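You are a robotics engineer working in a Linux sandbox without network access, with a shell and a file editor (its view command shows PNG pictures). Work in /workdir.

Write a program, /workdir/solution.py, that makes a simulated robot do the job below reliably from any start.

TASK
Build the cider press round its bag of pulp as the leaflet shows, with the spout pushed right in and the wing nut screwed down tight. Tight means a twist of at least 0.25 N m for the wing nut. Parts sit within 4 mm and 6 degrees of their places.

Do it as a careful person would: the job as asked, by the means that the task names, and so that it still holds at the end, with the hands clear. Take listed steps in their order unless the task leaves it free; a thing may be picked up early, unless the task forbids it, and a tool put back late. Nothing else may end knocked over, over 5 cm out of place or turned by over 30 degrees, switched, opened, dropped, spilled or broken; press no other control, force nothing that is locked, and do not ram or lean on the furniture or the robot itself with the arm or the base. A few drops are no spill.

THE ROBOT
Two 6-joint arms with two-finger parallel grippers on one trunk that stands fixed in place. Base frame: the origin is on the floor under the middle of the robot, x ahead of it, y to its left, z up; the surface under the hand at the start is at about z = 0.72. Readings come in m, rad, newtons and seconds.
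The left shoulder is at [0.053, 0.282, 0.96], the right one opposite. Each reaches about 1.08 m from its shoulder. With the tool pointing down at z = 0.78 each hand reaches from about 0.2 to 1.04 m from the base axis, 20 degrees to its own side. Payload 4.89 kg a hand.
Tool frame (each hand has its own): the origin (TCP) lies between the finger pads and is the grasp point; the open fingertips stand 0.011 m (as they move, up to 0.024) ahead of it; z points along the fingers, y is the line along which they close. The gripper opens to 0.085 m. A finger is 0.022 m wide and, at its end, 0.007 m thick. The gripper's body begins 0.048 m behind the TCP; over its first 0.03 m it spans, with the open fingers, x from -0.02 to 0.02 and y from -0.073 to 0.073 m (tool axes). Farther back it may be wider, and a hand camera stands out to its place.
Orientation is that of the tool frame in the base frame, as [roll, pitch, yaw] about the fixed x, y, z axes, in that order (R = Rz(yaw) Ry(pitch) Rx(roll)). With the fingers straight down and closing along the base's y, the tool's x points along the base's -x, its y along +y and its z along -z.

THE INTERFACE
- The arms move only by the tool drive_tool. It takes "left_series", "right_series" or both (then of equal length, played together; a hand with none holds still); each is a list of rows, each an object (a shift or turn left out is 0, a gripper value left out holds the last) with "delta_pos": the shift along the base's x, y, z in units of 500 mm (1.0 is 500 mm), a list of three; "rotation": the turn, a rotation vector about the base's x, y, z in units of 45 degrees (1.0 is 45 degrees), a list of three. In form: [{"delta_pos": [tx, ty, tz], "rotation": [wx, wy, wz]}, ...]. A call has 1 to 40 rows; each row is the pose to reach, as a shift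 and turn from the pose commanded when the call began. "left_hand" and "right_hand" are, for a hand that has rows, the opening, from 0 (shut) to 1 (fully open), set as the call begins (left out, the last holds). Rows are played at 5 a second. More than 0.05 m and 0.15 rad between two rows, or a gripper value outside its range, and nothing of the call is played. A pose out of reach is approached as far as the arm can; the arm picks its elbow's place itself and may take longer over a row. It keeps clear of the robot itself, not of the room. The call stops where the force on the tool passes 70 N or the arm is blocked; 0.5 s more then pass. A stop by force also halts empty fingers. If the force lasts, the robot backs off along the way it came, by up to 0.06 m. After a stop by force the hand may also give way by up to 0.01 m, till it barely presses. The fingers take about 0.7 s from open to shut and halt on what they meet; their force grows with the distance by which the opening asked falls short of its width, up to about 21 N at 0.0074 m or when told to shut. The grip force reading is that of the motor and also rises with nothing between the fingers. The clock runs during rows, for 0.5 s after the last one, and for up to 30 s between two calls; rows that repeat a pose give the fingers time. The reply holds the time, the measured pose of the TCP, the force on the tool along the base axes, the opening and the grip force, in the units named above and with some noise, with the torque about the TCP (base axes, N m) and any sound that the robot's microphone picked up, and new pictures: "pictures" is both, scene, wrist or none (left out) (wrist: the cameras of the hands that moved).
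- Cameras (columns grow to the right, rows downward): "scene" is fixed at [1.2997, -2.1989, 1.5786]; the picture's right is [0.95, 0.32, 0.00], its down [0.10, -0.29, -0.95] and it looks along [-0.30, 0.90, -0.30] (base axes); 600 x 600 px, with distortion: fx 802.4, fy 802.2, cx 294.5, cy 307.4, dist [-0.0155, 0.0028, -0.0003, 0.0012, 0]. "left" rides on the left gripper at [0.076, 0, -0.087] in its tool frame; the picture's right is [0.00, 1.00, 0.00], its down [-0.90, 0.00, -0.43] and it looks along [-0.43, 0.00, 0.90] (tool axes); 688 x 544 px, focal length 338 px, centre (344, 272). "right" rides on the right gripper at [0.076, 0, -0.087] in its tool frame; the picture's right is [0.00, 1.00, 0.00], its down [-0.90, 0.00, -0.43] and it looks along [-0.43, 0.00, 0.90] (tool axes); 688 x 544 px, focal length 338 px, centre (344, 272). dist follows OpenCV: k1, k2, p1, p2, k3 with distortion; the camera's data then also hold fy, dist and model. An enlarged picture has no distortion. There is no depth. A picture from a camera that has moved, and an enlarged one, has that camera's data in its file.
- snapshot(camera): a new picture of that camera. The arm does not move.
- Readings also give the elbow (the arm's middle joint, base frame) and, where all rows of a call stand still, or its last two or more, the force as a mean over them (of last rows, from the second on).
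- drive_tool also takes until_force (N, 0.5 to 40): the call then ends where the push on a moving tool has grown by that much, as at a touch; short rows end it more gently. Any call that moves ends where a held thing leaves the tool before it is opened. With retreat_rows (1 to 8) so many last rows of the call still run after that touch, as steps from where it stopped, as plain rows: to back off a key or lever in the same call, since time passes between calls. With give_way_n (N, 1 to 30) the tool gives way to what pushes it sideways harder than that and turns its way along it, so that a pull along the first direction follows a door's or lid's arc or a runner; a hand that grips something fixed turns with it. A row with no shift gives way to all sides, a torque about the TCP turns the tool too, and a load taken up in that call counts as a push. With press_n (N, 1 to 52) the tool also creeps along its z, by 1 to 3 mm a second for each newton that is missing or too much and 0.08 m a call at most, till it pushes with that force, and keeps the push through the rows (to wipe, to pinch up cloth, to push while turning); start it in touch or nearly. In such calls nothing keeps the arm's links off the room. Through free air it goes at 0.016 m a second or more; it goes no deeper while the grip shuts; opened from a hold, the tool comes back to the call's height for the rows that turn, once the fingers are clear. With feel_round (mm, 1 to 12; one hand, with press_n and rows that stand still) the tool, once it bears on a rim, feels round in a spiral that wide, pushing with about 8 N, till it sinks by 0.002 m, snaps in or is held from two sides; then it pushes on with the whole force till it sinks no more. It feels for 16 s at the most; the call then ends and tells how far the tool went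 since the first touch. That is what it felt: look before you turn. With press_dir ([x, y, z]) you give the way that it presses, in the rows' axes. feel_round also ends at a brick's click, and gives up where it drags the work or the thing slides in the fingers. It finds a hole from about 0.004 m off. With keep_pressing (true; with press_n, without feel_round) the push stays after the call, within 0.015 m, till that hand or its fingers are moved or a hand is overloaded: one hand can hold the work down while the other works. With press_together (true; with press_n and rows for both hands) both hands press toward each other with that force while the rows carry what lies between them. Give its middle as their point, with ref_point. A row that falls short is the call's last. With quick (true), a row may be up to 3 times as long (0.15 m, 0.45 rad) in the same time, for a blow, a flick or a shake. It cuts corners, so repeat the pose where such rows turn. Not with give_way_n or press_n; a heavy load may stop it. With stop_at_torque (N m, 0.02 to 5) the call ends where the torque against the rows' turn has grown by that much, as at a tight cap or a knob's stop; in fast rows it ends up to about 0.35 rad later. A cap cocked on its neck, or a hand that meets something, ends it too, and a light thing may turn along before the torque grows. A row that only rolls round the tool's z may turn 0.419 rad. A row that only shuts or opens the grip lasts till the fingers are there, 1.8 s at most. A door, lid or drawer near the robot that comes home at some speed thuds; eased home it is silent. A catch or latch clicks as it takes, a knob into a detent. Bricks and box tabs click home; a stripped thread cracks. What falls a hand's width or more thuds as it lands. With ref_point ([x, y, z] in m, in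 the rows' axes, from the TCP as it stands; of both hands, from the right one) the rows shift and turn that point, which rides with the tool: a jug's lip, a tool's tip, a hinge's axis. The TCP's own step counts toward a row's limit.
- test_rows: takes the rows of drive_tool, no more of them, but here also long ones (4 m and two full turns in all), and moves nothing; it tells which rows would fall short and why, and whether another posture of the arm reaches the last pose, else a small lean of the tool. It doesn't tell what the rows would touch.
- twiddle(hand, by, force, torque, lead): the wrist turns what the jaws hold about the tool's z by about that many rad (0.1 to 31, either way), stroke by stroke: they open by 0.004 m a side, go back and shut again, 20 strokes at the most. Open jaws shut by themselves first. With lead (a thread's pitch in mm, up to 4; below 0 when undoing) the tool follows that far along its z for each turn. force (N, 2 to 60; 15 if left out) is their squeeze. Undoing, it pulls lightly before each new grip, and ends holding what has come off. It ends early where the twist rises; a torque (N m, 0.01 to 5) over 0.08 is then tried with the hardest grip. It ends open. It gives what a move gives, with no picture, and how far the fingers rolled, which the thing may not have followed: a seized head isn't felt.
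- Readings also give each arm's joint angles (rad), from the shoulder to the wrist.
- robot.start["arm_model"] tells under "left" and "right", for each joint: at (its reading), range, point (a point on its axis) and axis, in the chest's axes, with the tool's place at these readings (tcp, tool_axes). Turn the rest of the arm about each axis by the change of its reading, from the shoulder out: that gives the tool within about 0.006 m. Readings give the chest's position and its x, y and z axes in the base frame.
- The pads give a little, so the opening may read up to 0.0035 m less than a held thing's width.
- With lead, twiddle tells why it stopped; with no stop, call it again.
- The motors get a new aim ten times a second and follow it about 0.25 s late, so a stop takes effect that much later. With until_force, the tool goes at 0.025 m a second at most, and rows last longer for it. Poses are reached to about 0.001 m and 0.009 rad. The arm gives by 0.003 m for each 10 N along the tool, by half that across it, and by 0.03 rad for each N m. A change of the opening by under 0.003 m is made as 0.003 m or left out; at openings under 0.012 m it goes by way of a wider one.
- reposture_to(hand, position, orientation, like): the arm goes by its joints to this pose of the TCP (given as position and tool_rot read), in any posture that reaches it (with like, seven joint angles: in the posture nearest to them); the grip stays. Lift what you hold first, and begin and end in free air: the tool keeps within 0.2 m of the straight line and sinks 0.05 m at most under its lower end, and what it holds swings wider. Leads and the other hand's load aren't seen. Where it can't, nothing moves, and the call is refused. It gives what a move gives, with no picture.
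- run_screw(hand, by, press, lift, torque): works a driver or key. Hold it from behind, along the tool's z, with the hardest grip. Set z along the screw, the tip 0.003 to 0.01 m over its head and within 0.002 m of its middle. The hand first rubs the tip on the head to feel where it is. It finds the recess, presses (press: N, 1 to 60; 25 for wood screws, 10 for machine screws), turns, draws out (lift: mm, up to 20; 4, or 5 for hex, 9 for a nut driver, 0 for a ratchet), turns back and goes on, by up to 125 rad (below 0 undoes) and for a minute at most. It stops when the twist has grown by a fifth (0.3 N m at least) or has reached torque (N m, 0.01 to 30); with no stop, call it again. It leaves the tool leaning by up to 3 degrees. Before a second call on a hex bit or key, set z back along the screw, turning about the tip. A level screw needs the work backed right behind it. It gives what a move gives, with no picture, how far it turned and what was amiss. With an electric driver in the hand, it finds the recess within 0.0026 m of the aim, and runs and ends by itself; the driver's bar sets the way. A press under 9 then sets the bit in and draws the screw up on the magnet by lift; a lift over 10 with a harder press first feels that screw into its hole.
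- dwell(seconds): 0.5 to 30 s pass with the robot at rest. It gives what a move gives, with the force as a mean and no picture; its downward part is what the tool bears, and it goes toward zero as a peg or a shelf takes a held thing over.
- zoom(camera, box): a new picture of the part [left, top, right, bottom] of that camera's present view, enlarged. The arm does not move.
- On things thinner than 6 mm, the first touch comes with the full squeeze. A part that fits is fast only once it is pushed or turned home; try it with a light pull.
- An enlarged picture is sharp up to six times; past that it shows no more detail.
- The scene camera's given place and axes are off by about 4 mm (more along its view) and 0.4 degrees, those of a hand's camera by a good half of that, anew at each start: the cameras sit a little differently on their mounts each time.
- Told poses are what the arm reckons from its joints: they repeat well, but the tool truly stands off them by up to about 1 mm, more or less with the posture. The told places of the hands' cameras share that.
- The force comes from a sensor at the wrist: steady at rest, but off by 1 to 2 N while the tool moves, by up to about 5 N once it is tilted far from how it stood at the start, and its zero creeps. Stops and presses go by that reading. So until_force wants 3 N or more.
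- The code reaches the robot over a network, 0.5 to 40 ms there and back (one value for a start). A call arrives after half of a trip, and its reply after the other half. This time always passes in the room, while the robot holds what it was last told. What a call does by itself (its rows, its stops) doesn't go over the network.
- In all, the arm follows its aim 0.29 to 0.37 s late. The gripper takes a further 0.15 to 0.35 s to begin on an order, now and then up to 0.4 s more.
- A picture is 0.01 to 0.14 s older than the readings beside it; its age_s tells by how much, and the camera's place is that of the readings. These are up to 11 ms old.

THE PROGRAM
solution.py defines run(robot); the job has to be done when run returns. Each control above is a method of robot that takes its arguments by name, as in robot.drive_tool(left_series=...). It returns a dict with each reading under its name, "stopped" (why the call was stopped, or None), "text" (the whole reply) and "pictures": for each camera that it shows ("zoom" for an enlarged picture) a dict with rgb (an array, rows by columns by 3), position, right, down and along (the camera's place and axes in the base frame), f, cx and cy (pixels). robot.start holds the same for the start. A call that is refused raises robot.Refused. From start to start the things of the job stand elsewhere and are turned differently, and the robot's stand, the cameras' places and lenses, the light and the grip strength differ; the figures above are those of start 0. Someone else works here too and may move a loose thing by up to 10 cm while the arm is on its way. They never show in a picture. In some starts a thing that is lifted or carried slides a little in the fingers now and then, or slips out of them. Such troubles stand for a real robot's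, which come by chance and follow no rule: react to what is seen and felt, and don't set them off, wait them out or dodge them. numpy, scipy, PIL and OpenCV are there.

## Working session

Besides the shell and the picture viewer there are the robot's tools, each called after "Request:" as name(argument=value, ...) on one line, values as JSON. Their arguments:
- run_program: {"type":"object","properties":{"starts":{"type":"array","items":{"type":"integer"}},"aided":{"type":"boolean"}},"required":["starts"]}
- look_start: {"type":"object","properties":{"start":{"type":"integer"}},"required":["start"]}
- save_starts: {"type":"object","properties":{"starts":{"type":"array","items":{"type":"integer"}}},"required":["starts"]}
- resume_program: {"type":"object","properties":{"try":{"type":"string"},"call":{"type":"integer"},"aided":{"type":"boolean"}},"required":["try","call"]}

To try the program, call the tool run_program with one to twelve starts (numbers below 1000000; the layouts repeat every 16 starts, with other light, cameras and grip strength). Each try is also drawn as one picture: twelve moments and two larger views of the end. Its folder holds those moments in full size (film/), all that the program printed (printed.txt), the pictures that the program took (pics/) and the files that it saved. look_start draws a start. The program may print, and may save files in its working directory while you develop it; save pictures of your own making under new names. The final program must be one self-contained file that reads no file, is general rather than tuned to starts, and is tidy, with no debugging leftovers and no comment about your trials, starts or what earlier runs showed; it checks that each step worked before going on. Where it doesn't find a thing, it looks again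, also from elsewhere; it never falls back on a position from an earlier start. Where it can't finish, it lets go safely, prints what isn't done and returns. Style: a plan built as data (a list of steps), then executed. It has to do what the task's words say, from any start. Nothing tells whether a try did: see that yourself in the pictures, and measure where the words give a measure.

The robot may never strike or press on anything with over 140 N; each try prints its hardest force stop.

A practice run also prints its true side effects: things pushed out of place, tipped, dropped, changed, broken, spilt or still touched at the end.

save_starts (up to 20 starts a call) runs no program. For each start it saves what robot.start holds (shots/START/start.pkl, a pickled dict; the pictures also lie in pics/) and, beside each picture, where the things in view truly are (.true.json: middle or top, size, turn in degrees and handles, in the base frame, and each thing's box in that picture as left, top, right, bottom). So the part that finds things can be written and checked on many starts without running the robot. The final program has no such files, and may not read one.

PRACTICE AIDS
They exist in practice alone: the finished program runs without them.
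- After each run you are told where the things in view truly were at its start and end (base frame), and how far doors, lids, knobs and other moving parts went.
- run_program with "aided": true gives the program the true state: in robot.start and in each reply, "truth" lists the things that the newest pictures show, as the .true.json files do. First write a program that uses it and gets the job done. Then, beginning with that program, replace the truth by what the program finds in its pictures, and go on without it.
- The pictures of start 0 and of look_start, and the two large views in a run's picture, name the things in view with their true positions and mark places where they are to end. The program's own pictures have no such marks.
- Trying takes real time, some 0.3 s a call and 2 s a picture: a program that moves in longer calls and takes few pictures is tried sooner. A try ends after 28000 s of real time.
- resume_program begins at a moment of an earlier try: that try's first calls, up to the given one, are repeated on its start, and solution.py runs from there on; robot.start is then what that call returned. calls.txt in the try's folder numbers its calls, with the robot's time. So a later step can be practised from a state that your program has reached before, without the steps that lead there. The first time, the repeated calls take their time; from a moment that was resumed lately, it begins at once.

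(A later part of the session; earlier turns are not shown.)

```bash
cd /workdir && cat src/30_vision.py src/40_hand.py
```

```text
# ---------------------------------------------------------------------------------------------
# Pictures
# ---------------------------------------------------------------------------------------------

DIRECTIONS = 12
ON_TABLE = np.array([0.01, 0.01, 1e-5, 1e-5, 1e-5, 0.3])


def table_tint(rgb):
    """The colour cast of a camera, from a picture that is mostly table."""
    pixels = rgb[:300:4, ::4].reshape(-1, 3).astype(float)
    pixels = pixels[(pixels.min(1) > 50) & (pixels.max(1) < 245)]
    tints = pixels / pixels.mean(1, keepdims=True)
    tint = np.median(tints[np.ptp(tints, axis=1) < 0.35], axis=0)
    for _ in range(5):
        offsets = norm(tints - tint, axis=1)
        tint = np.median(tints[offsets <= np.quantile(offsets, 0.4)], axis=0)
    return tint


class Picture:
    """A picture with its camera, in which outlines can be scored and fitted."""

    def __init__(self, data, tint, correction=np.eye(4)):
        axes = Rotation.from_matrix(np.array([data['right'], data['down'], data['along']]).T)
        self.told = pose_of(axes.as_matrix(), data['position'])
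        self.camera = self.told @ correction
        self.focal, self.centre = data['f'], np.array([data['cx'], data['cy']]) - 0.5
        self.image = cv2.GaussianBlur((data['rgb'] / tint).astype(np.float32), (0, 0), 0.8)
        self.size = np.array(self.image.shape[1::-1])
        self.hsv = cv2.cvtColor(self.image, cv2.COLOR_RGB2HSV)
        self.masks, self.edge_maps = {}, {}
        self.call, self.tint = CALLS[0], tint  #DEV

    def project(self, points, camera=None):
        camera = self.camera if camera is None else camera
        local = (points - camera[:3, 3]) @ camera[:3, :3]
        return self.centre + self.focal * local[..., :2] / np.maximum(local[..., 2:], 1e-3)

    def shows(self, pixels, border=2):
        return ((pixels > border) & (pixels < self.size - 1 - border)).all(-1)

    def scale(self, pose):
        """Pixels to a metre at the place of that pose."""
        return self.focal / max((pose[:3, 3] - self.camera[:3, 3]) @ self.camera[:3, 2], 0.05)

    def lookup(self, layers, pixels, *layer):
        columns, rows = np.moveaxis(np.clip(pixels + 0.5, 0, self.size - 1).astype(np.int32), -1, 0)
        return layers[(*layer, rows, columns)] * self.shows(pixels)

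    def has_colour(self, colour, points):
        if colour not in self.masks:
            hue, saturation, value = cv2.split(self.hsv)
            hue = (hue + 60) % 360 - 60
            self.masks[colour] = ((hue >= colour[0]) & (hue <= colour[1]) & (saturation >= colour[2])
                                  & (saturation <= colour[3]) & (value > (70 if colour == STEEL else 15)))
        return self.lookup(self.masks[colour], self.project(points))

    def edge_map(self, slack):
        """For each direction, how clearly an edge runs that way within slack pixels of each pixel."""
        if slack not in self.edge_maps:
            soft = cv2.GaussianBlur(np.sqrt(self.image) * 20, (0, 0), max(0.5, min(slack / 3, 1.5)))
            gx, gy = (cv2.Sobel(soft, cv2.CV_32F, *order, scale=1 / 8) for order in ((1, 0), (0, 1)))
            xx, yy, xy = (gx * gx).mean(2), (gy * gy).mean(2), (gx * gy).mean(2)
            kernel = cv2.getStructuringElement(cv2.MORPH_ELLIPSE, (2 * slack + 1, 2 * slack + 1))
            layers = []
            for angle in np.arange(DIRECTIONS) * 2 * np.pi / DIRECTIONS:
                across = ((yy - xx) * np.cos(angle) - 2 * xy * np.sin(angle)) / (xx + yy + 9)
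                layer = np.maximum(across, 0).astype(np.float32) ** 2
                layers.append(0.5 * cv2.dilate(layer, kernel) + 0.5 * np.sqrt(abs(cv2.blur(layer, kernel.shape))))
            self.edge_maps[slack] = np.array(layers)
        return self.edge_maps[slack]

    def colour_match(self, shape, poses, loose):
        match = self.has_colour(shape.colour, apply(poses, shape.faces)).mean(-1)
        if loose and shape.around is not None:
            match *= 1 - self.has_colour(shape.colour, apply(poses, shape.around)).mean(-1)
        return match

    def scores(self, shape, poses, slack, loose=False):
        """How well the shape's colour and edges match at each pose, give or take slack metres."""
        colour = self.colour_match(shape, poses, loose)
        scores = np.zeros(len(poses))
        likely = np.flatnonzero(colour >= max(0.25, 0.6 * colour.max()))
        if len(likely):
            edges = self.edge_map(int(np.clip(slack * self.scale(poses[likely[len(likely) // 2]]), 1, 8)))
            points, ahead = shape.outline[:, :3], shape.outline[:, :3] + 1e-3 * shape.outline[:, 6:9]
            for part in np.array_split(likely, 1 + len(likely) * len(points) // 400000):
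                pixels = self.project(apply(poses[part], points))
                along = self.project(apply(poses[part], ahead)) - pixels
                layer = np.round(np.arctan2(along[..., 1], along[..., 0]) * DIRECTIONS / np.pi).astype(int)
                scores[part] = self.lookup(edges, pixels, layer % DIRECTIONS).mean(1) * (0.5 + 0.5 * colour[part])
        return scores

    def best(self, shape, poses, slack):
        return poses[self.scores(shape, poses, slack).argmax()]

    def edges(self, shape, pose, reach):
        """The outline's points that have an edge within reach metres, with its pixels and normals."""
        outline = placed(pose, shape.outline)
        points, inward = outline[:, :3], outline[:, 3:6]
        pixels = self.project(points)
        along = self.project(points + 1e-4 * outline[:, 6:9]) - pixels
        along /= norm(along, axis=1, keepdims=True) + 1e-12
        normals = along[:, ::-1] * (1, -1)
        normals *= np.sign(((self.project(points + 1e-4 * inward) - pixels) * normals).sum(1))[:, None]
        scale = self.scale(shift(*points.mean(0)))
        half = max(1.5, reach * scale)
        steps = span(half + 1, 0.5)
        samples = (pixels[:, None, None] + steps[:, None, None] * normals[:, None, None]
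                   + span(2, 1.0)[:, None] * along[:, None, None]).reshape(len(points), -1, 2)
        profile = cv2.remap(self.image, samples.astype(np.float32), None, cv2.INTER_LINEAR)
        profile = profile.reshape(len(points), len(steps), -1, 3).mean(2)
        change = profile[:, 2:] - profile[:, :-2]
        strength = np.where(outline[:, 9:] > 0, change.sum(2) / np.sqrt(3), norm(change, axis=2))
        before, here, after = strength[:, :-2], strength[:, 1:-1], strength[:, 2:]
        merit = np.sqrt(np.maximum(here, 0)) * (1 - 0.5 * (steps[2:-2] / half) ** 2)
        merit *= (here >= before) & (here > after) & (here > 4)
        pick = np.arange(len(points)), merit.argmax(1)
        bend = np.minimum(before[pick] - 2 * here[pick] + after[pick], -1e-6)
        offsets = steps[2:-2][pick[1]] + 0.5 * np.clip(0.5 * (before[pick] - after[pick]) / bend, -1, 1)
        on_face = points + inward * (offsets / scale + max(0.001, 2 / scale))[:, None]
        good = (merit[pick] > 0) & self.shows(pixels, half + 2) & self.has_colour(shape.colour, on_face)
        return shape.outline[good, :3], (pixels + offsets[:, None] * normals)[good], normals[good]

    def misfit(self, edges, pose, camera=None):
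        points, pixels, normals = edges
        return ((self.project(apply(pose, points), camera) - pixels) * normals).sum(1)

    def support(self, shape, pose, tolerance=0.0004):
        """The share of the outline that lies on edges of the picture."""
        errors = self.misfit(self.edges(shape, pose, 2 * tolerance), pose)
        return (abs(errors) < max(0.7, tolerance * self.scale(pose))).sum() / len(shape.outline)

    def fit(self, shape, guess, freedom=ON_TABLE, reaches=(0.003, 0.0015, 0.0008), frame=None, noise=0.0):
        """The pose that lays the outline on the edges; freedom is its likely error along frame's axes."""
        frame = guess if frame is None else frame
        local, step = inv(frame) @ guess, np.zeros(6)
        weight = max(1.0, noise * self.scale(guess))
        for reach in reaches:
            edges = self.edges(shape, frame @ twist(step * freedom) @ local, reach)
            softness = max(0.5, reach * self.scale(guess) / 4)

            def errors(trial):
                misfit = self.misfit(edges, frame @ twist(trial * freedom) @ local)
                return np.concatenate([softened(misfit, softness) / weight, softened(trial, 2)])

            step = least_squares(errors, step, max_nfev=15).x
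        return frame @ twist(step * freedom) @ local


def softened(errors, softness):
    """Errors whose squares grow only slowly past softness, so that stray edges count little."""
    return np.sign(errors) * softness * np.sqrt(np.log1p((errors / softness) ** 2))


def turned_copies(pose, step, half=np.pi):
    return pose @ twist(grid([0], [0], [0], [0], [0], span(half, step)))


def nearby(pose, half, step, half_turn=0.0, turn_step=1.0):
    return pose @ twist(grid(span(half, step), span(half, step), [0], [0], [0], span(half_turn, turn_step)))


def search(picture, shape, places, turn_step=None, count=3):
    """The best few poses of a shape that stands upright at any of the places, each with its merit."""
    poses = twist(np.c_[places, np.zeros_like(places)])
    if turn_step:
        poses = poses[picture.has_colour(shape.colour, places + (0, 0, shape.faces[:, 2].mean()))]
        poses = (poses[:, None] @ turned_copies(np.eye(4), turn_step)).reshape(-1, 4, 4)
    if not len(poses):
        return []
    scores, found = picture.scores(shape, poses, 0.003, loose=True), []
    while len(found) < count and scores.max() > 0.2:
        best = poses[scores.argmax()]
        scores[norm(poses[:, :2, 3] - best[:2, 3], axis=1) < 0.04] = 0
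        best = picture.best(shape, nearby(best, 0.004, 0.001, turn_step or 0.0, (turn_step or 4.0) / 4), 0.001)
        best = picture.fit(shape, best, reaches=(0.002, 0.001))
        found.append((picture.scores(shape, best[None], 0.001, loose=True)[0], best))
    return found


# ---------------------------------------------------------------------------------------------
# An arm with its gripper and camera
# ---------------------------------------------------------------------------------------------

FULL_OPENING = 0.085
ROLL_LIMIT = 2.92
JOINTS = [0, 1, 3, 4, 5, 6]


def fingertip(width):
    """How far the fingertips stand ahead of the tool centre point at this opening."""
    return np.sqrt(0.057 ** 2 - (width / 2 - 0.0052) ** 2) - 0.0325


def gripper_balls(width):
    """The gripper as balls (x, y, z, radius) in the tool frame."""
    tip, side = fingertip(width), width / 2
    finger = [(0.006, side + 0.0045, tip - 0.005, 0.005), (0.005, side + 0.007, tip - 0.015, 0.007),
              (0.004, side + 0.007, tip - 0.028, 0.008), (0.005, side + 0.018, tip - 0.049, 0.014),
              (0.002, 0.040 + side / 2.2, -0.047, 0.013), (0.002, 0.054 + side / 8, -0.068 - side / 3, 0.013)]
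    balls = [(x * a, y * b, z, radius) for x, y, z, radius in finger for a in (-1, 1) for b in (-1, 1)]
    return np.array(balls + [(0, 0, -0.068, 0.021), (0, 0, -0.12, 0.04), (0, 0, -0.17, 0.042), (0, 0, -0.23, 0.05),
                             (-0.045, 0, -0.10, 0.025), (0.08, 0, -0.10, 0.021)])


def moved_balls(pose, balls):
    centres = apply(pose, balls[:, :3]).reshape(-1, 3)
    return np.c_[centres, np.resize(balls[:, 3], len(centres))]


class Hand:
    """One arm: what it can reach, how it moves and what its camera sees."""

    def __init__(self, robot, side):
        self.robot, self.side, self.reading = robot, side, robot.start
        model = robot.start['arm_model'][side]
        self.chest = pose_of(np.transpose(robot.start['chest axes']), robot.start['chest position'])
        self.zero, self.limits, self.pivots, self.axes = (np.array(model[key])[JOINTS]
                                                          for key in ('at', 'range', 'point', 'axis'))
        self.axes /= norm(self.axes, axis=1, keepdims=True)
        self.zero_tool = pose_of(Rotation.from_matrix(np.transpose(model['tool_axes'])).as_matrix(), model['tcp'])
        self.base = apply(self.chest, self.pivots)[0]
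        self.home = shift(self.base[0] + 0.33, self.base[1], NOMINAL_TABLE + 0.48) @ DOWN
        self.parked = self.body(self.home)
        self.aim = self.tool
        self.tint = table_tint(robot.start['pictures'][side]['rgb'])
        self.mount = inv(self.tool) @ Picture(robot.start['pictures'][side], self.tint).told
        self.correction = np.eye(4)
        self.load = self.gripped = None

    @property
    def tool(self):
        rotation = Rotation.from_euler('xyz', self.reading[self.side + '_tool_rot'])
        return pose_of(rotation.as_matrix(), self.reading[self.side + '_position'])

    @property
    def width(self):
        return self.reading[self.side + '_width']

    @property
    def force(self):
        return np.array(self.reading.get(self.side + '_mean force', self.reading[self.side + '_ft_force']))

    @property
    def moment(self):
        return np.array(self.reading[self.side + '_moment'])

    def holds(self):
        """Whether the fingers stand at the width of the load."""
        return max(0.0015, self.load.kind.width - 0.004) < self.width < self.load.kind.width + 0.004

    def chain(self, angles):
        """The tool's pose, and a point and the axis of each joint, at these joint angles."""
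        pose, pivots, axes = self.chest, [], []
        rotations = Rotation.from_rotvec(self.axes * (angles - self.zero)[:, None]).as_matrix()
        for pivot, axis, rotation in zip(self.pivots, self.axes, rotations):
            pivots.append(pose[:3, :3] @ pivot + pose[:3, 3])
            axes.append(pose[:3, :3] @ axis)
            pose = pose @ pose_of(rotation, pivot - rotation @ pivot)
        return pose @ self.zero_tool, np.array(pivots), np.array(axes)

    def bearing(self, pose):
        return np.arctan2(*(pose[:2, 3] - self.base[:2])[::-1])

    def solve(self, target):
        """Joint angles for the tool pose in the arm's present posture, or None."""
        start, angles = self.chest @ self.zero_tool, self.zero.copy()
        swing = self.bearing(target) - self.bearing(start)
        angles[0] += swing * self.axes[0, 2]
        angles[5] += wrapped(heading(target) - heading(start) - swing) * self.axes[5, 2]
        for _ in range(25):
            tool, pivots, axes = self.chain(angles)
            error = difference(target, tool)
            if norm(error) < 1e-4:
                angles[5] = wrapped(angles[5])
                return angles
            jacobian = np.c_[np.cross(axes, tool[:3, 3] - pivots), axes].T
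            step = np.linalg.solve(jacobian.T @ jacobian + 1e-5 * np.eye(6), jacobian.T @ error)
            angles += step * min(1, 0.4 / abs(step).max())
            angles[:5] = np.clip(angles[:5], *self.limits[:5].T)
        return None

    def ease(self, *targets):
        """The least margin, in radians, to a straight elbow or a joint's limit at these tool poses."""
        least = np.inf
        for target in targets:
            angles = self.solve(target)
            if angles is None:
                return -1.0
            least = min(least, angles[2] - 0.25, 2.6 - angles[2], ROLL_LIMIT - abs(angles[5]),
                        abs(np.sin(angles[4])) - 0.25)
        return least

    def body(self, target):
        """The whole arm as balls, with the tool at target."""
        tool, pivots, _ = self.chain(self.solve(target))
        elbow = pivots[2] + (pivots[4] - pivots[3])
        links = [(pivots[1], elbow, 0.06), (elbow, pivots[2], 0.06), (pivots[2], pivots[3], 0.05),
                 (pivots[3], pivots[4], 0.055), (pivots[4], pivots[5], 0.055)]
        balls = [np.c_[np.linspace(start, end, 10), np.full(10, radius)] for start, end, radius in links]
        return np.vstack(balls + [moved_balls(tool, gripper_balls(0.03))])

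    def raised(self, pose, height):
        """The pose at that height or above, drawn in towards the shoulder as far as the reach demands."""
        pose = shift(z=max(0.0, height - pose[2, 3])) @ pose
        inward = turn(z=self.bearing(pose))[:3, 0] * -0.015
        nearer = (shift(*(inward * count)) @ pose for count in range(15))
        return next((option for option in nearer if self.ease(option) > 0), pose)

    def way(self, start, end, step=0.04, turn_step=0.13):
        """Poses along the straight way from start to end, turning the way round that the wrist allows."""
        first, last = self.solve(start), self.solve(end)
        yaw = 0.0 if first is None or last is None else (last - first)[[0, 5]] @ self.axes[[0, 5], 2]
        rest = difference(turn(z=-yaw) @ end, start)[3:]
        offset = end[:3, 3] - start[:3, 3]
        count = int(max(norm(offset) / step, norm(rest + (0, 0, yaw)) / turn_step)) + 1
        return [pose_of((turn(z=yaw * share) @ turn(*(rest * share)) @ start)[:3, :3], start[:3, 3] + offset * share)
                for share in np.arange(1, count + 1) / count]

    def path(self, targets, step=0.04):
        poses = [self.aim]
        for target in targets:
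            poses += self.way(poses[-1], target, step)
        return poses

    def play(self, poses, width=None, **options):
        """Drive through the poses; returns why the arm stopped short, or None."""
        if width is not None:
            options[self.side + '_hand'] = min(1.0, width / FULL_OPENING)
        while poses:
            steps = np.array([difference(pose, self.aim) for pose in poses[:40]])
            count = int(np.argmax(np.append(norm(steps[:, 3:], axis=1) > 2.9, True)))
            rows = [{'delta_pos': (step[:3] / 0.5).tolist(), 'rotation': (step[3:] / (np.pi / 4)).tolist()}
                    for step in steps[:count]]
            self.reading = self.robot.drive_tool(**{self.side + '_series': rows}, **options)
            trace(self, options)  #DEV
            if self.reading['stopped']:
                self.aim = self.reached([self.aim] + poses[:count]) if 'until_force' in options else self.tool
                return self.reading['stopped']
            self.aim, poses = poses[count - 1], poses[count:]
        return None

    def reached(self, poses):
        """The place on the line through the poses that is nearest to the tool."""
        line = [displaced(start, share * difference(end, start))
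                for start, end in zip(poses, poses[1:]) for share in np.linspace(0, 1, 11)]
        return min(line, key=lambda pose: norm(pose[:3, 3] - self.tool[:3, 3]))

    def move(self, *targets, width=None, step=0.04):
        """Move through free air along straight lines."""
        poses = self.path(targets, step)
        stopped = self.play(poses[1:] + poses[-1:], width)
        if stopped or norm(self.tool[:3, 3] - targets[-1][:3, 3]) > 0.01:
            self.aim = self.tool
            raise Setback(f'the {self.side} hand did not get where it was sent ({stopped})')
        if norm(poses[-1][:3, 3] - poses[-2][:3, 3]) > 0.004:
            self.aim = self.tool

    def touch(self, target, force, step=0.002):
        """Creep towards target; returns whether a push of that force ended the move."""
        return self.play(self.way(self.aim, target, step, 0.02), until_force=force) is not None

    def rest(self, width=None):
        """Stand still, setting the opening if one is given."""
        self.play([self.aim] * (3 if width is None else 1), width)

    def look(self, points=None):
        """A picture from this hand, enlarged to the points if any are given."""
        if points is None:
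            data = self.robot.snapshot(camera=self.side)['pictures'][self.side]
        else:
            whole = self.robot.start['pictures'][self.side]
            size = np.array(whole['rgb'].shape[1::-1])
            local = apply(inv(self.tool @ self.mount @ self.correction), points)
            pixels = (whole['cx'], whole['cy']) + whole['f'] * local[:, :2] / np.maximum(local[:, 2:], 0.02)
            half = size * np.clip(((np.ptp(pixels, axis=0) + 24) / size).max(), 1 / 5, 1) / 2
            middle = np.clip((pixels.min(0) + pixels.max(0)) / 2, half, size - half)
            box = np.round([middle - half, middle + half]).astype(int).ravel().tolist()
            data = self.robot.zoom(camera=self.side, box=box)['pictures']['zoom']
        return Picture(data, self.tint, self.correction)
```

```bash
cd /workdir && cat src/45_kinds.py src/50_bench.py
```

```text
# ---------------------------------------------------------------------------------------------
# How each kind of thing is seen and held
# ---------------------------------------------------------------------------------------------

PAD = 0.008
ANY_TURN = np.arange(24) * np.pi / 12
TILTS = (0.0, 0.25, -0.25, 0.5, -0.5)


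@dataclass(eq=False)
class Kind:
    name: str
    shape: Shape                # all that is fitted
    outer: Shape                # what a search looks for
    marks: Optional[Shape]      # what shows the turn of a round thing
    columns: np.ndarray         # its bulk as upright cylinders: x, y, top, radius
    turns: Sequence             # the turns that leave it the same
    width: float = 0.0          # between the fingers on it
    opening: float = 0.0        # between the fingers on their way to it
    grips: Sequence = ()        # tool poses in its frame, the best first
    held: Optional[Shape] = None    # what shows of it in the fingers, if not its shape
    sag: float = 0.003          # how far it may tip against the fingers

    @property
    def radius(self):
        return (norm(self.columns[:, :2], axis=1) + self.columns[:, 3]).max()

    @property
    def height(self):
        return self.shape.outline[:, 2].max()


def grip_at(x, height, width, yaw=0.0, tilt=0.0):
    """The tool's pose in a part's frame, with the lowest corner of the fingertips at that height."""
    pad_height = height + PAD * np.cos(tilt) + 0.011 * abs(np.sin(tilt))
    return shift(x, 0, pad_height) @ turn(z=yaw) @ turn(y=tilt) @ DOWN @ shift(z=PAD - fingertip(width))


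def ring_kind(name, shape, columns, width, tips, tilts=TILTS):
    return Kind(name, shape, shape, None, np.array(columns), ANY_TURN, width, min(width + 0.024, FULL_OPENING),
                [grip_at(0, tips, width, tilt=tilt) for tilt in tilts])


THE_PAN = Kind('pan', PAN, RIM, PAN._replace(outline=SOCKET),
               np.array([(0, 0, RIM_HEIGHT, RIM_RADIUS), (0, 0, BAG_HEIGHT, 0.066), (0, 0, SPINDLE_HEIGHT, 0.008),
                         *grid([0.121, 0.134], [-0.0105, 0.0, 0.0105], [RIM_HEIGHT], [0.007])]), [0.0])
A_RACK = Kind('rack', RACK, RACK, None, grid([-0.027, 0.027], span(0.093, 0.031), [RACK_HEIGHT], [0.024]),
              [0.0, np.pi])
A_STAVE = Kind('stave', STAVE_TOP, STAVE_TOP, None, grid([0], [-0.0085, 0, 0.0085], [STAVE_LENGTH], [0.0055]),
               [0.0, np.pi], STAVE_THICKNESS, 0.030,
               [grip_at(0, STAVE_LENGTH - 0.018, STAVE_THICKNESS, np.pi / 2)], HELD_STAVE)
THE_SPOUT = Kind('spout', SPOUT, SPOUT, None, grid([-0.021, 0, 0.021], [0], [SPOUT_HEIGHT], [0.013]),
                 [0.0], SPOUT_WIDTH, 0.044,
                 [grip_at(-0.0095, 0.0025, SPOUT_WIDTH, yaw, tilt) for tilt in TILTS[:3] for yaw in (0, np.pi)])
THE_HOOP = Kind('hoop', HOOP, BAND, TABS,
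                np.vstack([np.c_[dots(0.079, HOOP_HEIGHT, 40), np.full(40, 0.008)],
                           grid([-TAB_RADIUS, TAB_RADIUS], [-0.01, 0, 0.01], [TAB_TOP], [0.004])]),
                [0.0, np.pi], 0.004, 0.024,
                [grip_at(TAB_RADIUS, HOOP_HEIGHT + 0.002, 0.004, yaw) for yaw in (np.pi / 2, -np.pi / 2)], sag=0.05)
THE_PLATE = ring_kind('plate', PLATE, [(0, 0, 0.014, 0.0667), (0, 0, PLATE_HEIGHT, 0.023)], 0.046, 0.017,
                      (0.55, -0.55))
THE_BLOCK = ring_kind('block', BLOCK, [(0, 0, BLOCK_HEIGHT, 0.027)], 0.054, 0.007)
THE_WASHER = ring_kind('washer', WASHER, [(0, 0, WASHER_HEIGHT, 0.021)], 0.042, 0.003)
THE_NUT = Kind('wing nut', NUT, HUB, WINGS,
               np.array([(0, 0, NUT_HEIGHT, 0.018), *grid(span(0.04, 0.01), [0], [0.036], [0.006])]),
               [0.0, np.pi], 0.036, 0.056, [grip_at(0, 0.005, 0.036, tilt=tilt) for tilt in TILTS])
LOOSE_PARTS = (THE_HOOP, THE_PLATE, THE_NUT, THE_BLOCK, THE_WASHER, THE_SPOUT)


class Thing:
    """A thing on the table, in a hand (its pose in the tool's frame) or built in (in the pan's frame)."""

    def __init__(self, kind, pose):
        self.kind, self.pose = kind, pose

    def outline(self, frame=np.eye(4)):
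        return apply(frame @ self.pose, self.kind.shape.outline[:, :3])


def settled(picture, kind, guess, doubt, find_turn=False):
    """The pose of an upright thing that is within doubt of the guess."""
    pose = guess
    step = max(doubt / 5, 0.001)
    if kind.marks is None and len(kind.turns) <= 2:
        pose = picture.best(kind.shape, nearby(pose, doubt, step, 0.12, 0.03), step)
    else:
        pose = picture.best(kind.outer, nearby(pose, doubt, step), step)
    if find_turn and kind.marks is not None:
        pose = picture.best(kind.marks, turned_copies(picture.fit(kind.outer, pose), 0.02), 0.0015)
    elif find_turn and len(kind.turns) == 1:
        ends = [picture.fit(kind.shape, pose @ turn(z=angle)) for angle in (0, np.pi)]
        pose = picture.best(kind.shape, np.array(ends), 0.0005)
    return picture.fit(kind.shape, pose, reaches=(0.002, 0.0012, 0.0008))


def in_fingers(picture, kind, tool, gripped):
    """The pose of a held thing, which may have slid or tipped since it was gripped, and how well that fits."""
    shape, pads = kind.held or kind.shape, tool @ shift(z=fingertip(kind.width) - PAD)
    local = inv(pads) @ tool @ gripped
    freedom = np.array([0.001, 0.0005, 0.001, kind.sag, 0.02, 0.01])
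    reaches = (0.004, 0.002, 0.001) if kind is THE_HOOP else (0.0015, 0.001, 0.0005)
    kept = picture.fit(shape, pads @ local, freedom, reaches, pads, 0.0005)
    slides = pads @ twist(grid(span(0.012, 0.0015), [0], span(0.015, 0.0015), [0], span(0.6, 0.04), [0])) @ inv(pads) @ kept
    slid = picture.best(shape, slides, 0.0015)
    slides = pads @ twist(grid(span(0.0015, 0.0005), [0], span(0.003, 0.0005), [0], span(0.04, 0.01), [0])) @ inv(pads) @ slid
    slid = picture.fit(shape, picture.best(shape, slides, 0.0005), freedom * (3, 1, 3, 1, 3, 1), reaches, pads, 0.0003)
    fits = picture.support(shape, kept, 0.0003), picture.support(shape, slid, 0.0003)
    log('fingers', kind.name, *fits, six(inv(pads) @ kept @ inv(local)), six(inv(pads) @ slid @ inv(local)))  #DEV
    return (slid, fits[1]) if fits[1] > 1.15 * fits[0] else (kept, fits[0])


def likeness(picture, kind, pose):
    """From 0 to 1, how well the picture bears out a loose thing at that pose."""
    tolerance = 0.002 if kind is THE_PAN else 0.0006
    return picture.support(kind.outer, pose, tolerance) * picture.colour_match(kind.outer, pose, True)


# ---------------------------------------------------------------------------------------------
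# The table: where things are, and how the hands get about over them
# ---------------------------------------------------------------------------------------------

LOOKOUTS = [(0.58, -0.33), (0.58, 0.2), (0.42, -0.25), (0.66, -0.1), (0.42, 0.15), (0.7, -0.55), (0.7, 0.4)]
WORK_AREA = np.arange(0.28, 1.04, 0.004), np.arange(-0.84, 0.64, 0.004)
# The leaflet leans back at the robot's edge of the table; the hands keep out of that strip.
BACK_STRIP = np.vstack([grid([0.28 - 0.55 * top], span(0.8, 0.04), [top], [0.04]) for top in np.arange(1, 6) * 0.05])
# Turn about the upright from the arm's bearing, lean towards the shoulder and lean to the side.
CALIBRATION_VIEWS = [(-2.1, 0.1, 0.0), (-1.0, 0.35, 0.25), (0.1, -0.1, -0.15), (1.2, 0.35, -0.25), (2.2, 0.1, 0.15)]


class Bench:
    """What is known of the things on the table, and safe ways between them."""

    def __init__(self, robot):
        self.robot = robot
        self.hands = [Hand(robot, side) for side in ('left', 'right')]
        self.table = NOMINAL_TABLE
        self.things, self.built = [], []
        self.ground = None

    def known(self, kind):
        return [thing for thing in self.things if thing.kind is kind]

    @property
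    def pan(self):
        return self.known(THE_PAN)[0]

    def other(self, hand):
        return self.hands[hand is self.hands[0]]

    def nearest_hand(self, place):
        return min(self.hands, key=lambda hand: (hand.load is not None, norm(hand.base[:2] - place[:2])))

    def columns(self, ignore=()):
        columns = [moved_balls(thing.pose, thing.kind.columns) for thing in self.things if thing not in ignore]
        columns += [moved_balls(self.pan.pose @ thing.pose, thing.kind.columns)
                    for thing in self.built if thing not in ignore]
        return np.vstack(columns + [moved_balls(shift(z=self.table), BACK_STRIP)])

    def gaps(self, points, radius=0.0, ignore=()):
        """How far level discs of that radius round the points are from the nearest thing."""
        columns = self.columns(ignore)
        across = cdist(points[:, :2], columns[:, :2]) - columns[:, 3] - radius
        return np.hypot(np.maximum(across, 0), np.maximum(points[:, 2:] - columns[:, 2], 0)).min(1)

    def room(self, tools, width, load=None, ignore=()):
        """The least gap between the things and a gripper, with its load, at these tool poses."""
        tools = np.array(tools)
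        balls = moved_balls(tools, gripper_balls(width))
        room = (self.gaps(balls[:, :3], ignore=ignore) - balls[:, 3]).min()
        if load is not None:
            room = min(room, self.gaps((tools @ load.pose)[:, :3, 3], load.kind.radius, ignore).min())
        return room

    @staticmethod
    def apart(first, second):
        """The gap between two bodies given as balls."""
        return (cdist(first[:, :3], second[:, :3]) - first[:, 3:] - second[:, 3]).min()

    def travel(self, hand, target, width=None, alone=True):
        """Go up, over and down to the target, as high as the reach allows; alone parks the other hand."""
        other = self.other(hand)
        if alone and norm(other.aim[:3, 3] - other.home[:3, 3]) > 0.02:
            self.travel(other, other.home, alone=False)
        opening = hand.width if width is None else max(width, hand.width)
        needed = min(0.012, self.room([hand.aim, target], opening, hand.load) - 0.002)
        hanging = 0.03 if hand.load is None else max(0.03, hand.load.pose[2, 3])
        bystander = other.body(other.aim)
        spacing = min(0.03, self.apart(hand.body(hand.aim), bystander) - 0.01)
        for height in self.table + hanging + np.arange(SPINDLE_HEIGHT + 0.04, 0.0, -0.03):
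            corners = [hand.raised(hand.aim, height), hand.raised(target, height), target]
            poses = hand.path(corners, 0.015)
            if (self.room(poses, opening, hand.load) > needed and hand.ease(*poses[1::3]) > -0.1
                    and all(self.apart(hand.body(pose), bystander) > spacing for pose in poses[1::3])):
                return hand.move(*corners, width=width)
        raise Setback(f'there is no free way for the {hand.side} hand')

    def survey(self, *kinds):
        """Find things of these kinds afresh, from one lookout after another."""
        old = [thing for thing in self.things if thing.kind in kinds]
        wanted = list(kinds) + [A_RACK] * (A_RACK in kinds)
        for x, y in LOOKOUTS:
            hand = self.nearest_hand(np.array([x, y]))
            lookout = hand.raised(shift(x, y, self.table) @ DOWN, self.table + 0.5)
            if norm(lookout[:2, 3] - (x, y)) > 0.15:
                continue
            self.travel(hand, lookout, None if hand.load else FULL_OPENING)
            picture = hand.look()
            for kind in list(wanted):
                thing = self.spot(hand, picture, kind, old)
                if thing is not None:
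                    self.things = [kept for kept in self.things if kept.kind is not kind or kept not in old]
                    self.things.append(thing)
                    wanted.remove(kind)
            if not wanted:
                return
        raise Setback('the ' + ' and the '.join(kind.name for kind in wanted) + ' could not be found')

    def spot(self, hand, picture, kind, ignore, around=None):
        """Search the picture for a thing of that kind, and confirm it in an enlarged picture."""
        places = grid(*WORK_AREA, [self.table])
        if around is not None:
            places = places[norm(places - around, axis=1) < 0.13]
        places = places[picture.shows(picture.project(places), 10)]
        turn_step = None if kind.marks is not None or len(kind.turns) > 2 else 0.007 / kind.radius
        taken = [thing for thing in self.things if thing not in ignore]
        for thing in taken:
            for x, y, _, radius in moved_balls(thing.pose, thing.kind.columns):
                places = places[np.hypot(places[:, 0] - x, places[:, 1] - y) > radius + 0.008]
        for merit, guess in sorted(search(picture, kind.outer, places, turn_step), key=lambda found: -found[0]):
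            if merit < 0.3:
                break
            thing = Thing(kind, guess)
            close = hand.look(apply(guess, np.vstack([dots(kind.radius, 0.0), dots(kind.radius, kind.height)])))
            thing.pose = settled(close, kind, guess, 0.004, find_turn=True)
            log('spot', kind.name, hand.side, merit, likeness(close, kind, thing.pose), close.support(kind.shape, thing.pose), six(thing.pose))  #DEV
            mark(close, kind.shape, thing.pose, kind.name)  #DEV
            if likeness(close, kind, thing.pose) > 0.45:
                return thing
        return None

    def pan_view(self, hand, yaw=0.0, lean_in=0.1, lean_aside=0.0):
        """A tool pose from which the whole pan shows above the fingers."""
        centre = shift(*self.pan.pose[:2, 3], self.table + RIM_HEIGHT)
        views = [centre @ turn(z=hand.bearing(centre)) @ turn(lean_aside, -lean_in - more) @ turn(z=yaw) @ DOWN
                 @ shift(-0.01, 0, -0.25 / np.cos(lean_in + more) ** 0.5) for more in np.arange(0, 0.6, 0.05)]
        return next((view for view in views if hand.ease(view) > 0.1), None)

    def calibrate(self, hand):
        """Find how the camera truly sits on the hand, from views of the pan at several turns and leans."""
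        pictures, edges = [], []
        for view in (self.pan_view(hand, *angles) for angles in CALIBRATION_VIEWS):
            if view is None:
                continue
            self.travel(hand, view, FULL_OPENING)
            picture = hand.look(apply(self.pan.pose, dots(0.15, RIM_HEIGHT, 16)))
            pose = picture.best(RIM, nearby(self.pan.pose, 0.016, 0.002), 0.002)
            pose = picture.fit(RIM, pose, [0.01, 0.01, 0.004, 0.004, 0.004, 1e-5])
            pose = picture.best(PAN, turned_copies(pose, 0.01, 0.08), 0.001)
            pose = picture.fit(PAN, pose, [0.01, 0.01, 0.004, 0.006, 0.006, 0.1], (0.002, 0.001, 0.0007))
            log('cal view', hand.side, picture.support(RIM, pose), picture.support(PAN, pose), six(pose, self.pan.pose))  #DEV
            if picture.support(RIM, pose) < 0.3:
                self.survey(THE_PAN)
                raise Setback('the pan is not where it was')
            pictures.append(picture)
            edges.append(picture.edges(PAN, pose, 0.0007))
        # The unknowns, in units of their likely sizes: the mount, the pan, and the arm's error at each view.
        sizes = np.array([[0.003] * 3 + [0.005] * 3, [0.02, 0.02, 0.001, 1e-4, 1e-4, 0.1]]
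                         + [[0.0002] * 3 + [0.0005] * 3] * len(pictures))
        level = shift(z=self.table - self.pan.pose[2, 3]) @ self.pan.pose

        def errors(unknowns):
            mount, moved, *strays = twist(unknowns.reshape(-1, 6) * sizes)
            misfits = [picture.misfit(found, level @ moved, picture.told @ stray @ mount)
                       for picture, found, stray in zip(pictures, edges, strays)]
            return np.concatenate([softened(np.concatenate(misfits), 0.7), unknowns])

        unknowns = least_squares(errors, np.zeros(sizes.size), max_nfev=40).x.reshape(-1, 6)
        log('cal', hand.side, unknowns[:2] * sizes[:2] * 1000, 'strays', abs(unknowns[2:]).max(0))  #DEV
        if len(pictures) < 3 or abs(unknowns[2:]).max() > 10:
            self.survey(THE_PAN)
            raise Setback(f'the views of the {hand.side} camera do not agree')
        hand.correction, moved = twist(unknowns[:2] * sizes[:2])
        self.table += moved[2, 3] / 2
        self.pan.pose = shift(*(level @ moved)[:2, 3], self.table) @ turn(z=heading(level @ moved))

    def count_staves(self):
        """Find the racks afresh, and the staves that stand in them."""
        self.survey(A_RACK)
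        staves = []
        for rack in self.known(A_RACK):
            hand = self.nearest_hand(rack.pose[:3, 3])
            self.travel(hand, hand.raised(shift(*rack.pose[:3, 3]) @ DOWN, self.table + 0.33), FULL_OPENING)
            picture = hand.look(np.vstack([rack.outline(), rack.outline(shift(z=0.11))]))
            rack.pose = settled(picture, A_RACK, rack.pose, 0.004)
            options = []
            for pose in (rack.pose, rack.pose @ turn(z=np.pi)):
                slots = [picture.fit(STAVE_TOP, pose @ shift(x, y, RACK_FLOOR), reaches=(0.0015, 0.0008))
                         for x, y in RACK_SLOTS]
                log('slots', [round(float(picture.support(STAVE_TOP, slot)), 2) for slot in slots])  #DEV
                options.append((pose, [slot for slot in slots if picture.support(STAVE_TOP, slot) > 0.4]))
            rack.pose, slots = max(options, key=lambda option: len(option[1]))
            mark(picture, STAVE_TOP, slots[0] if slots else rack.pose, 'staves')  #DEV
            staves += [Thing(A_STAVE, slot) for slot in slots]
        self.things = [thing for thing in self.things if thing.kind is not A_STAVE] + staves
```

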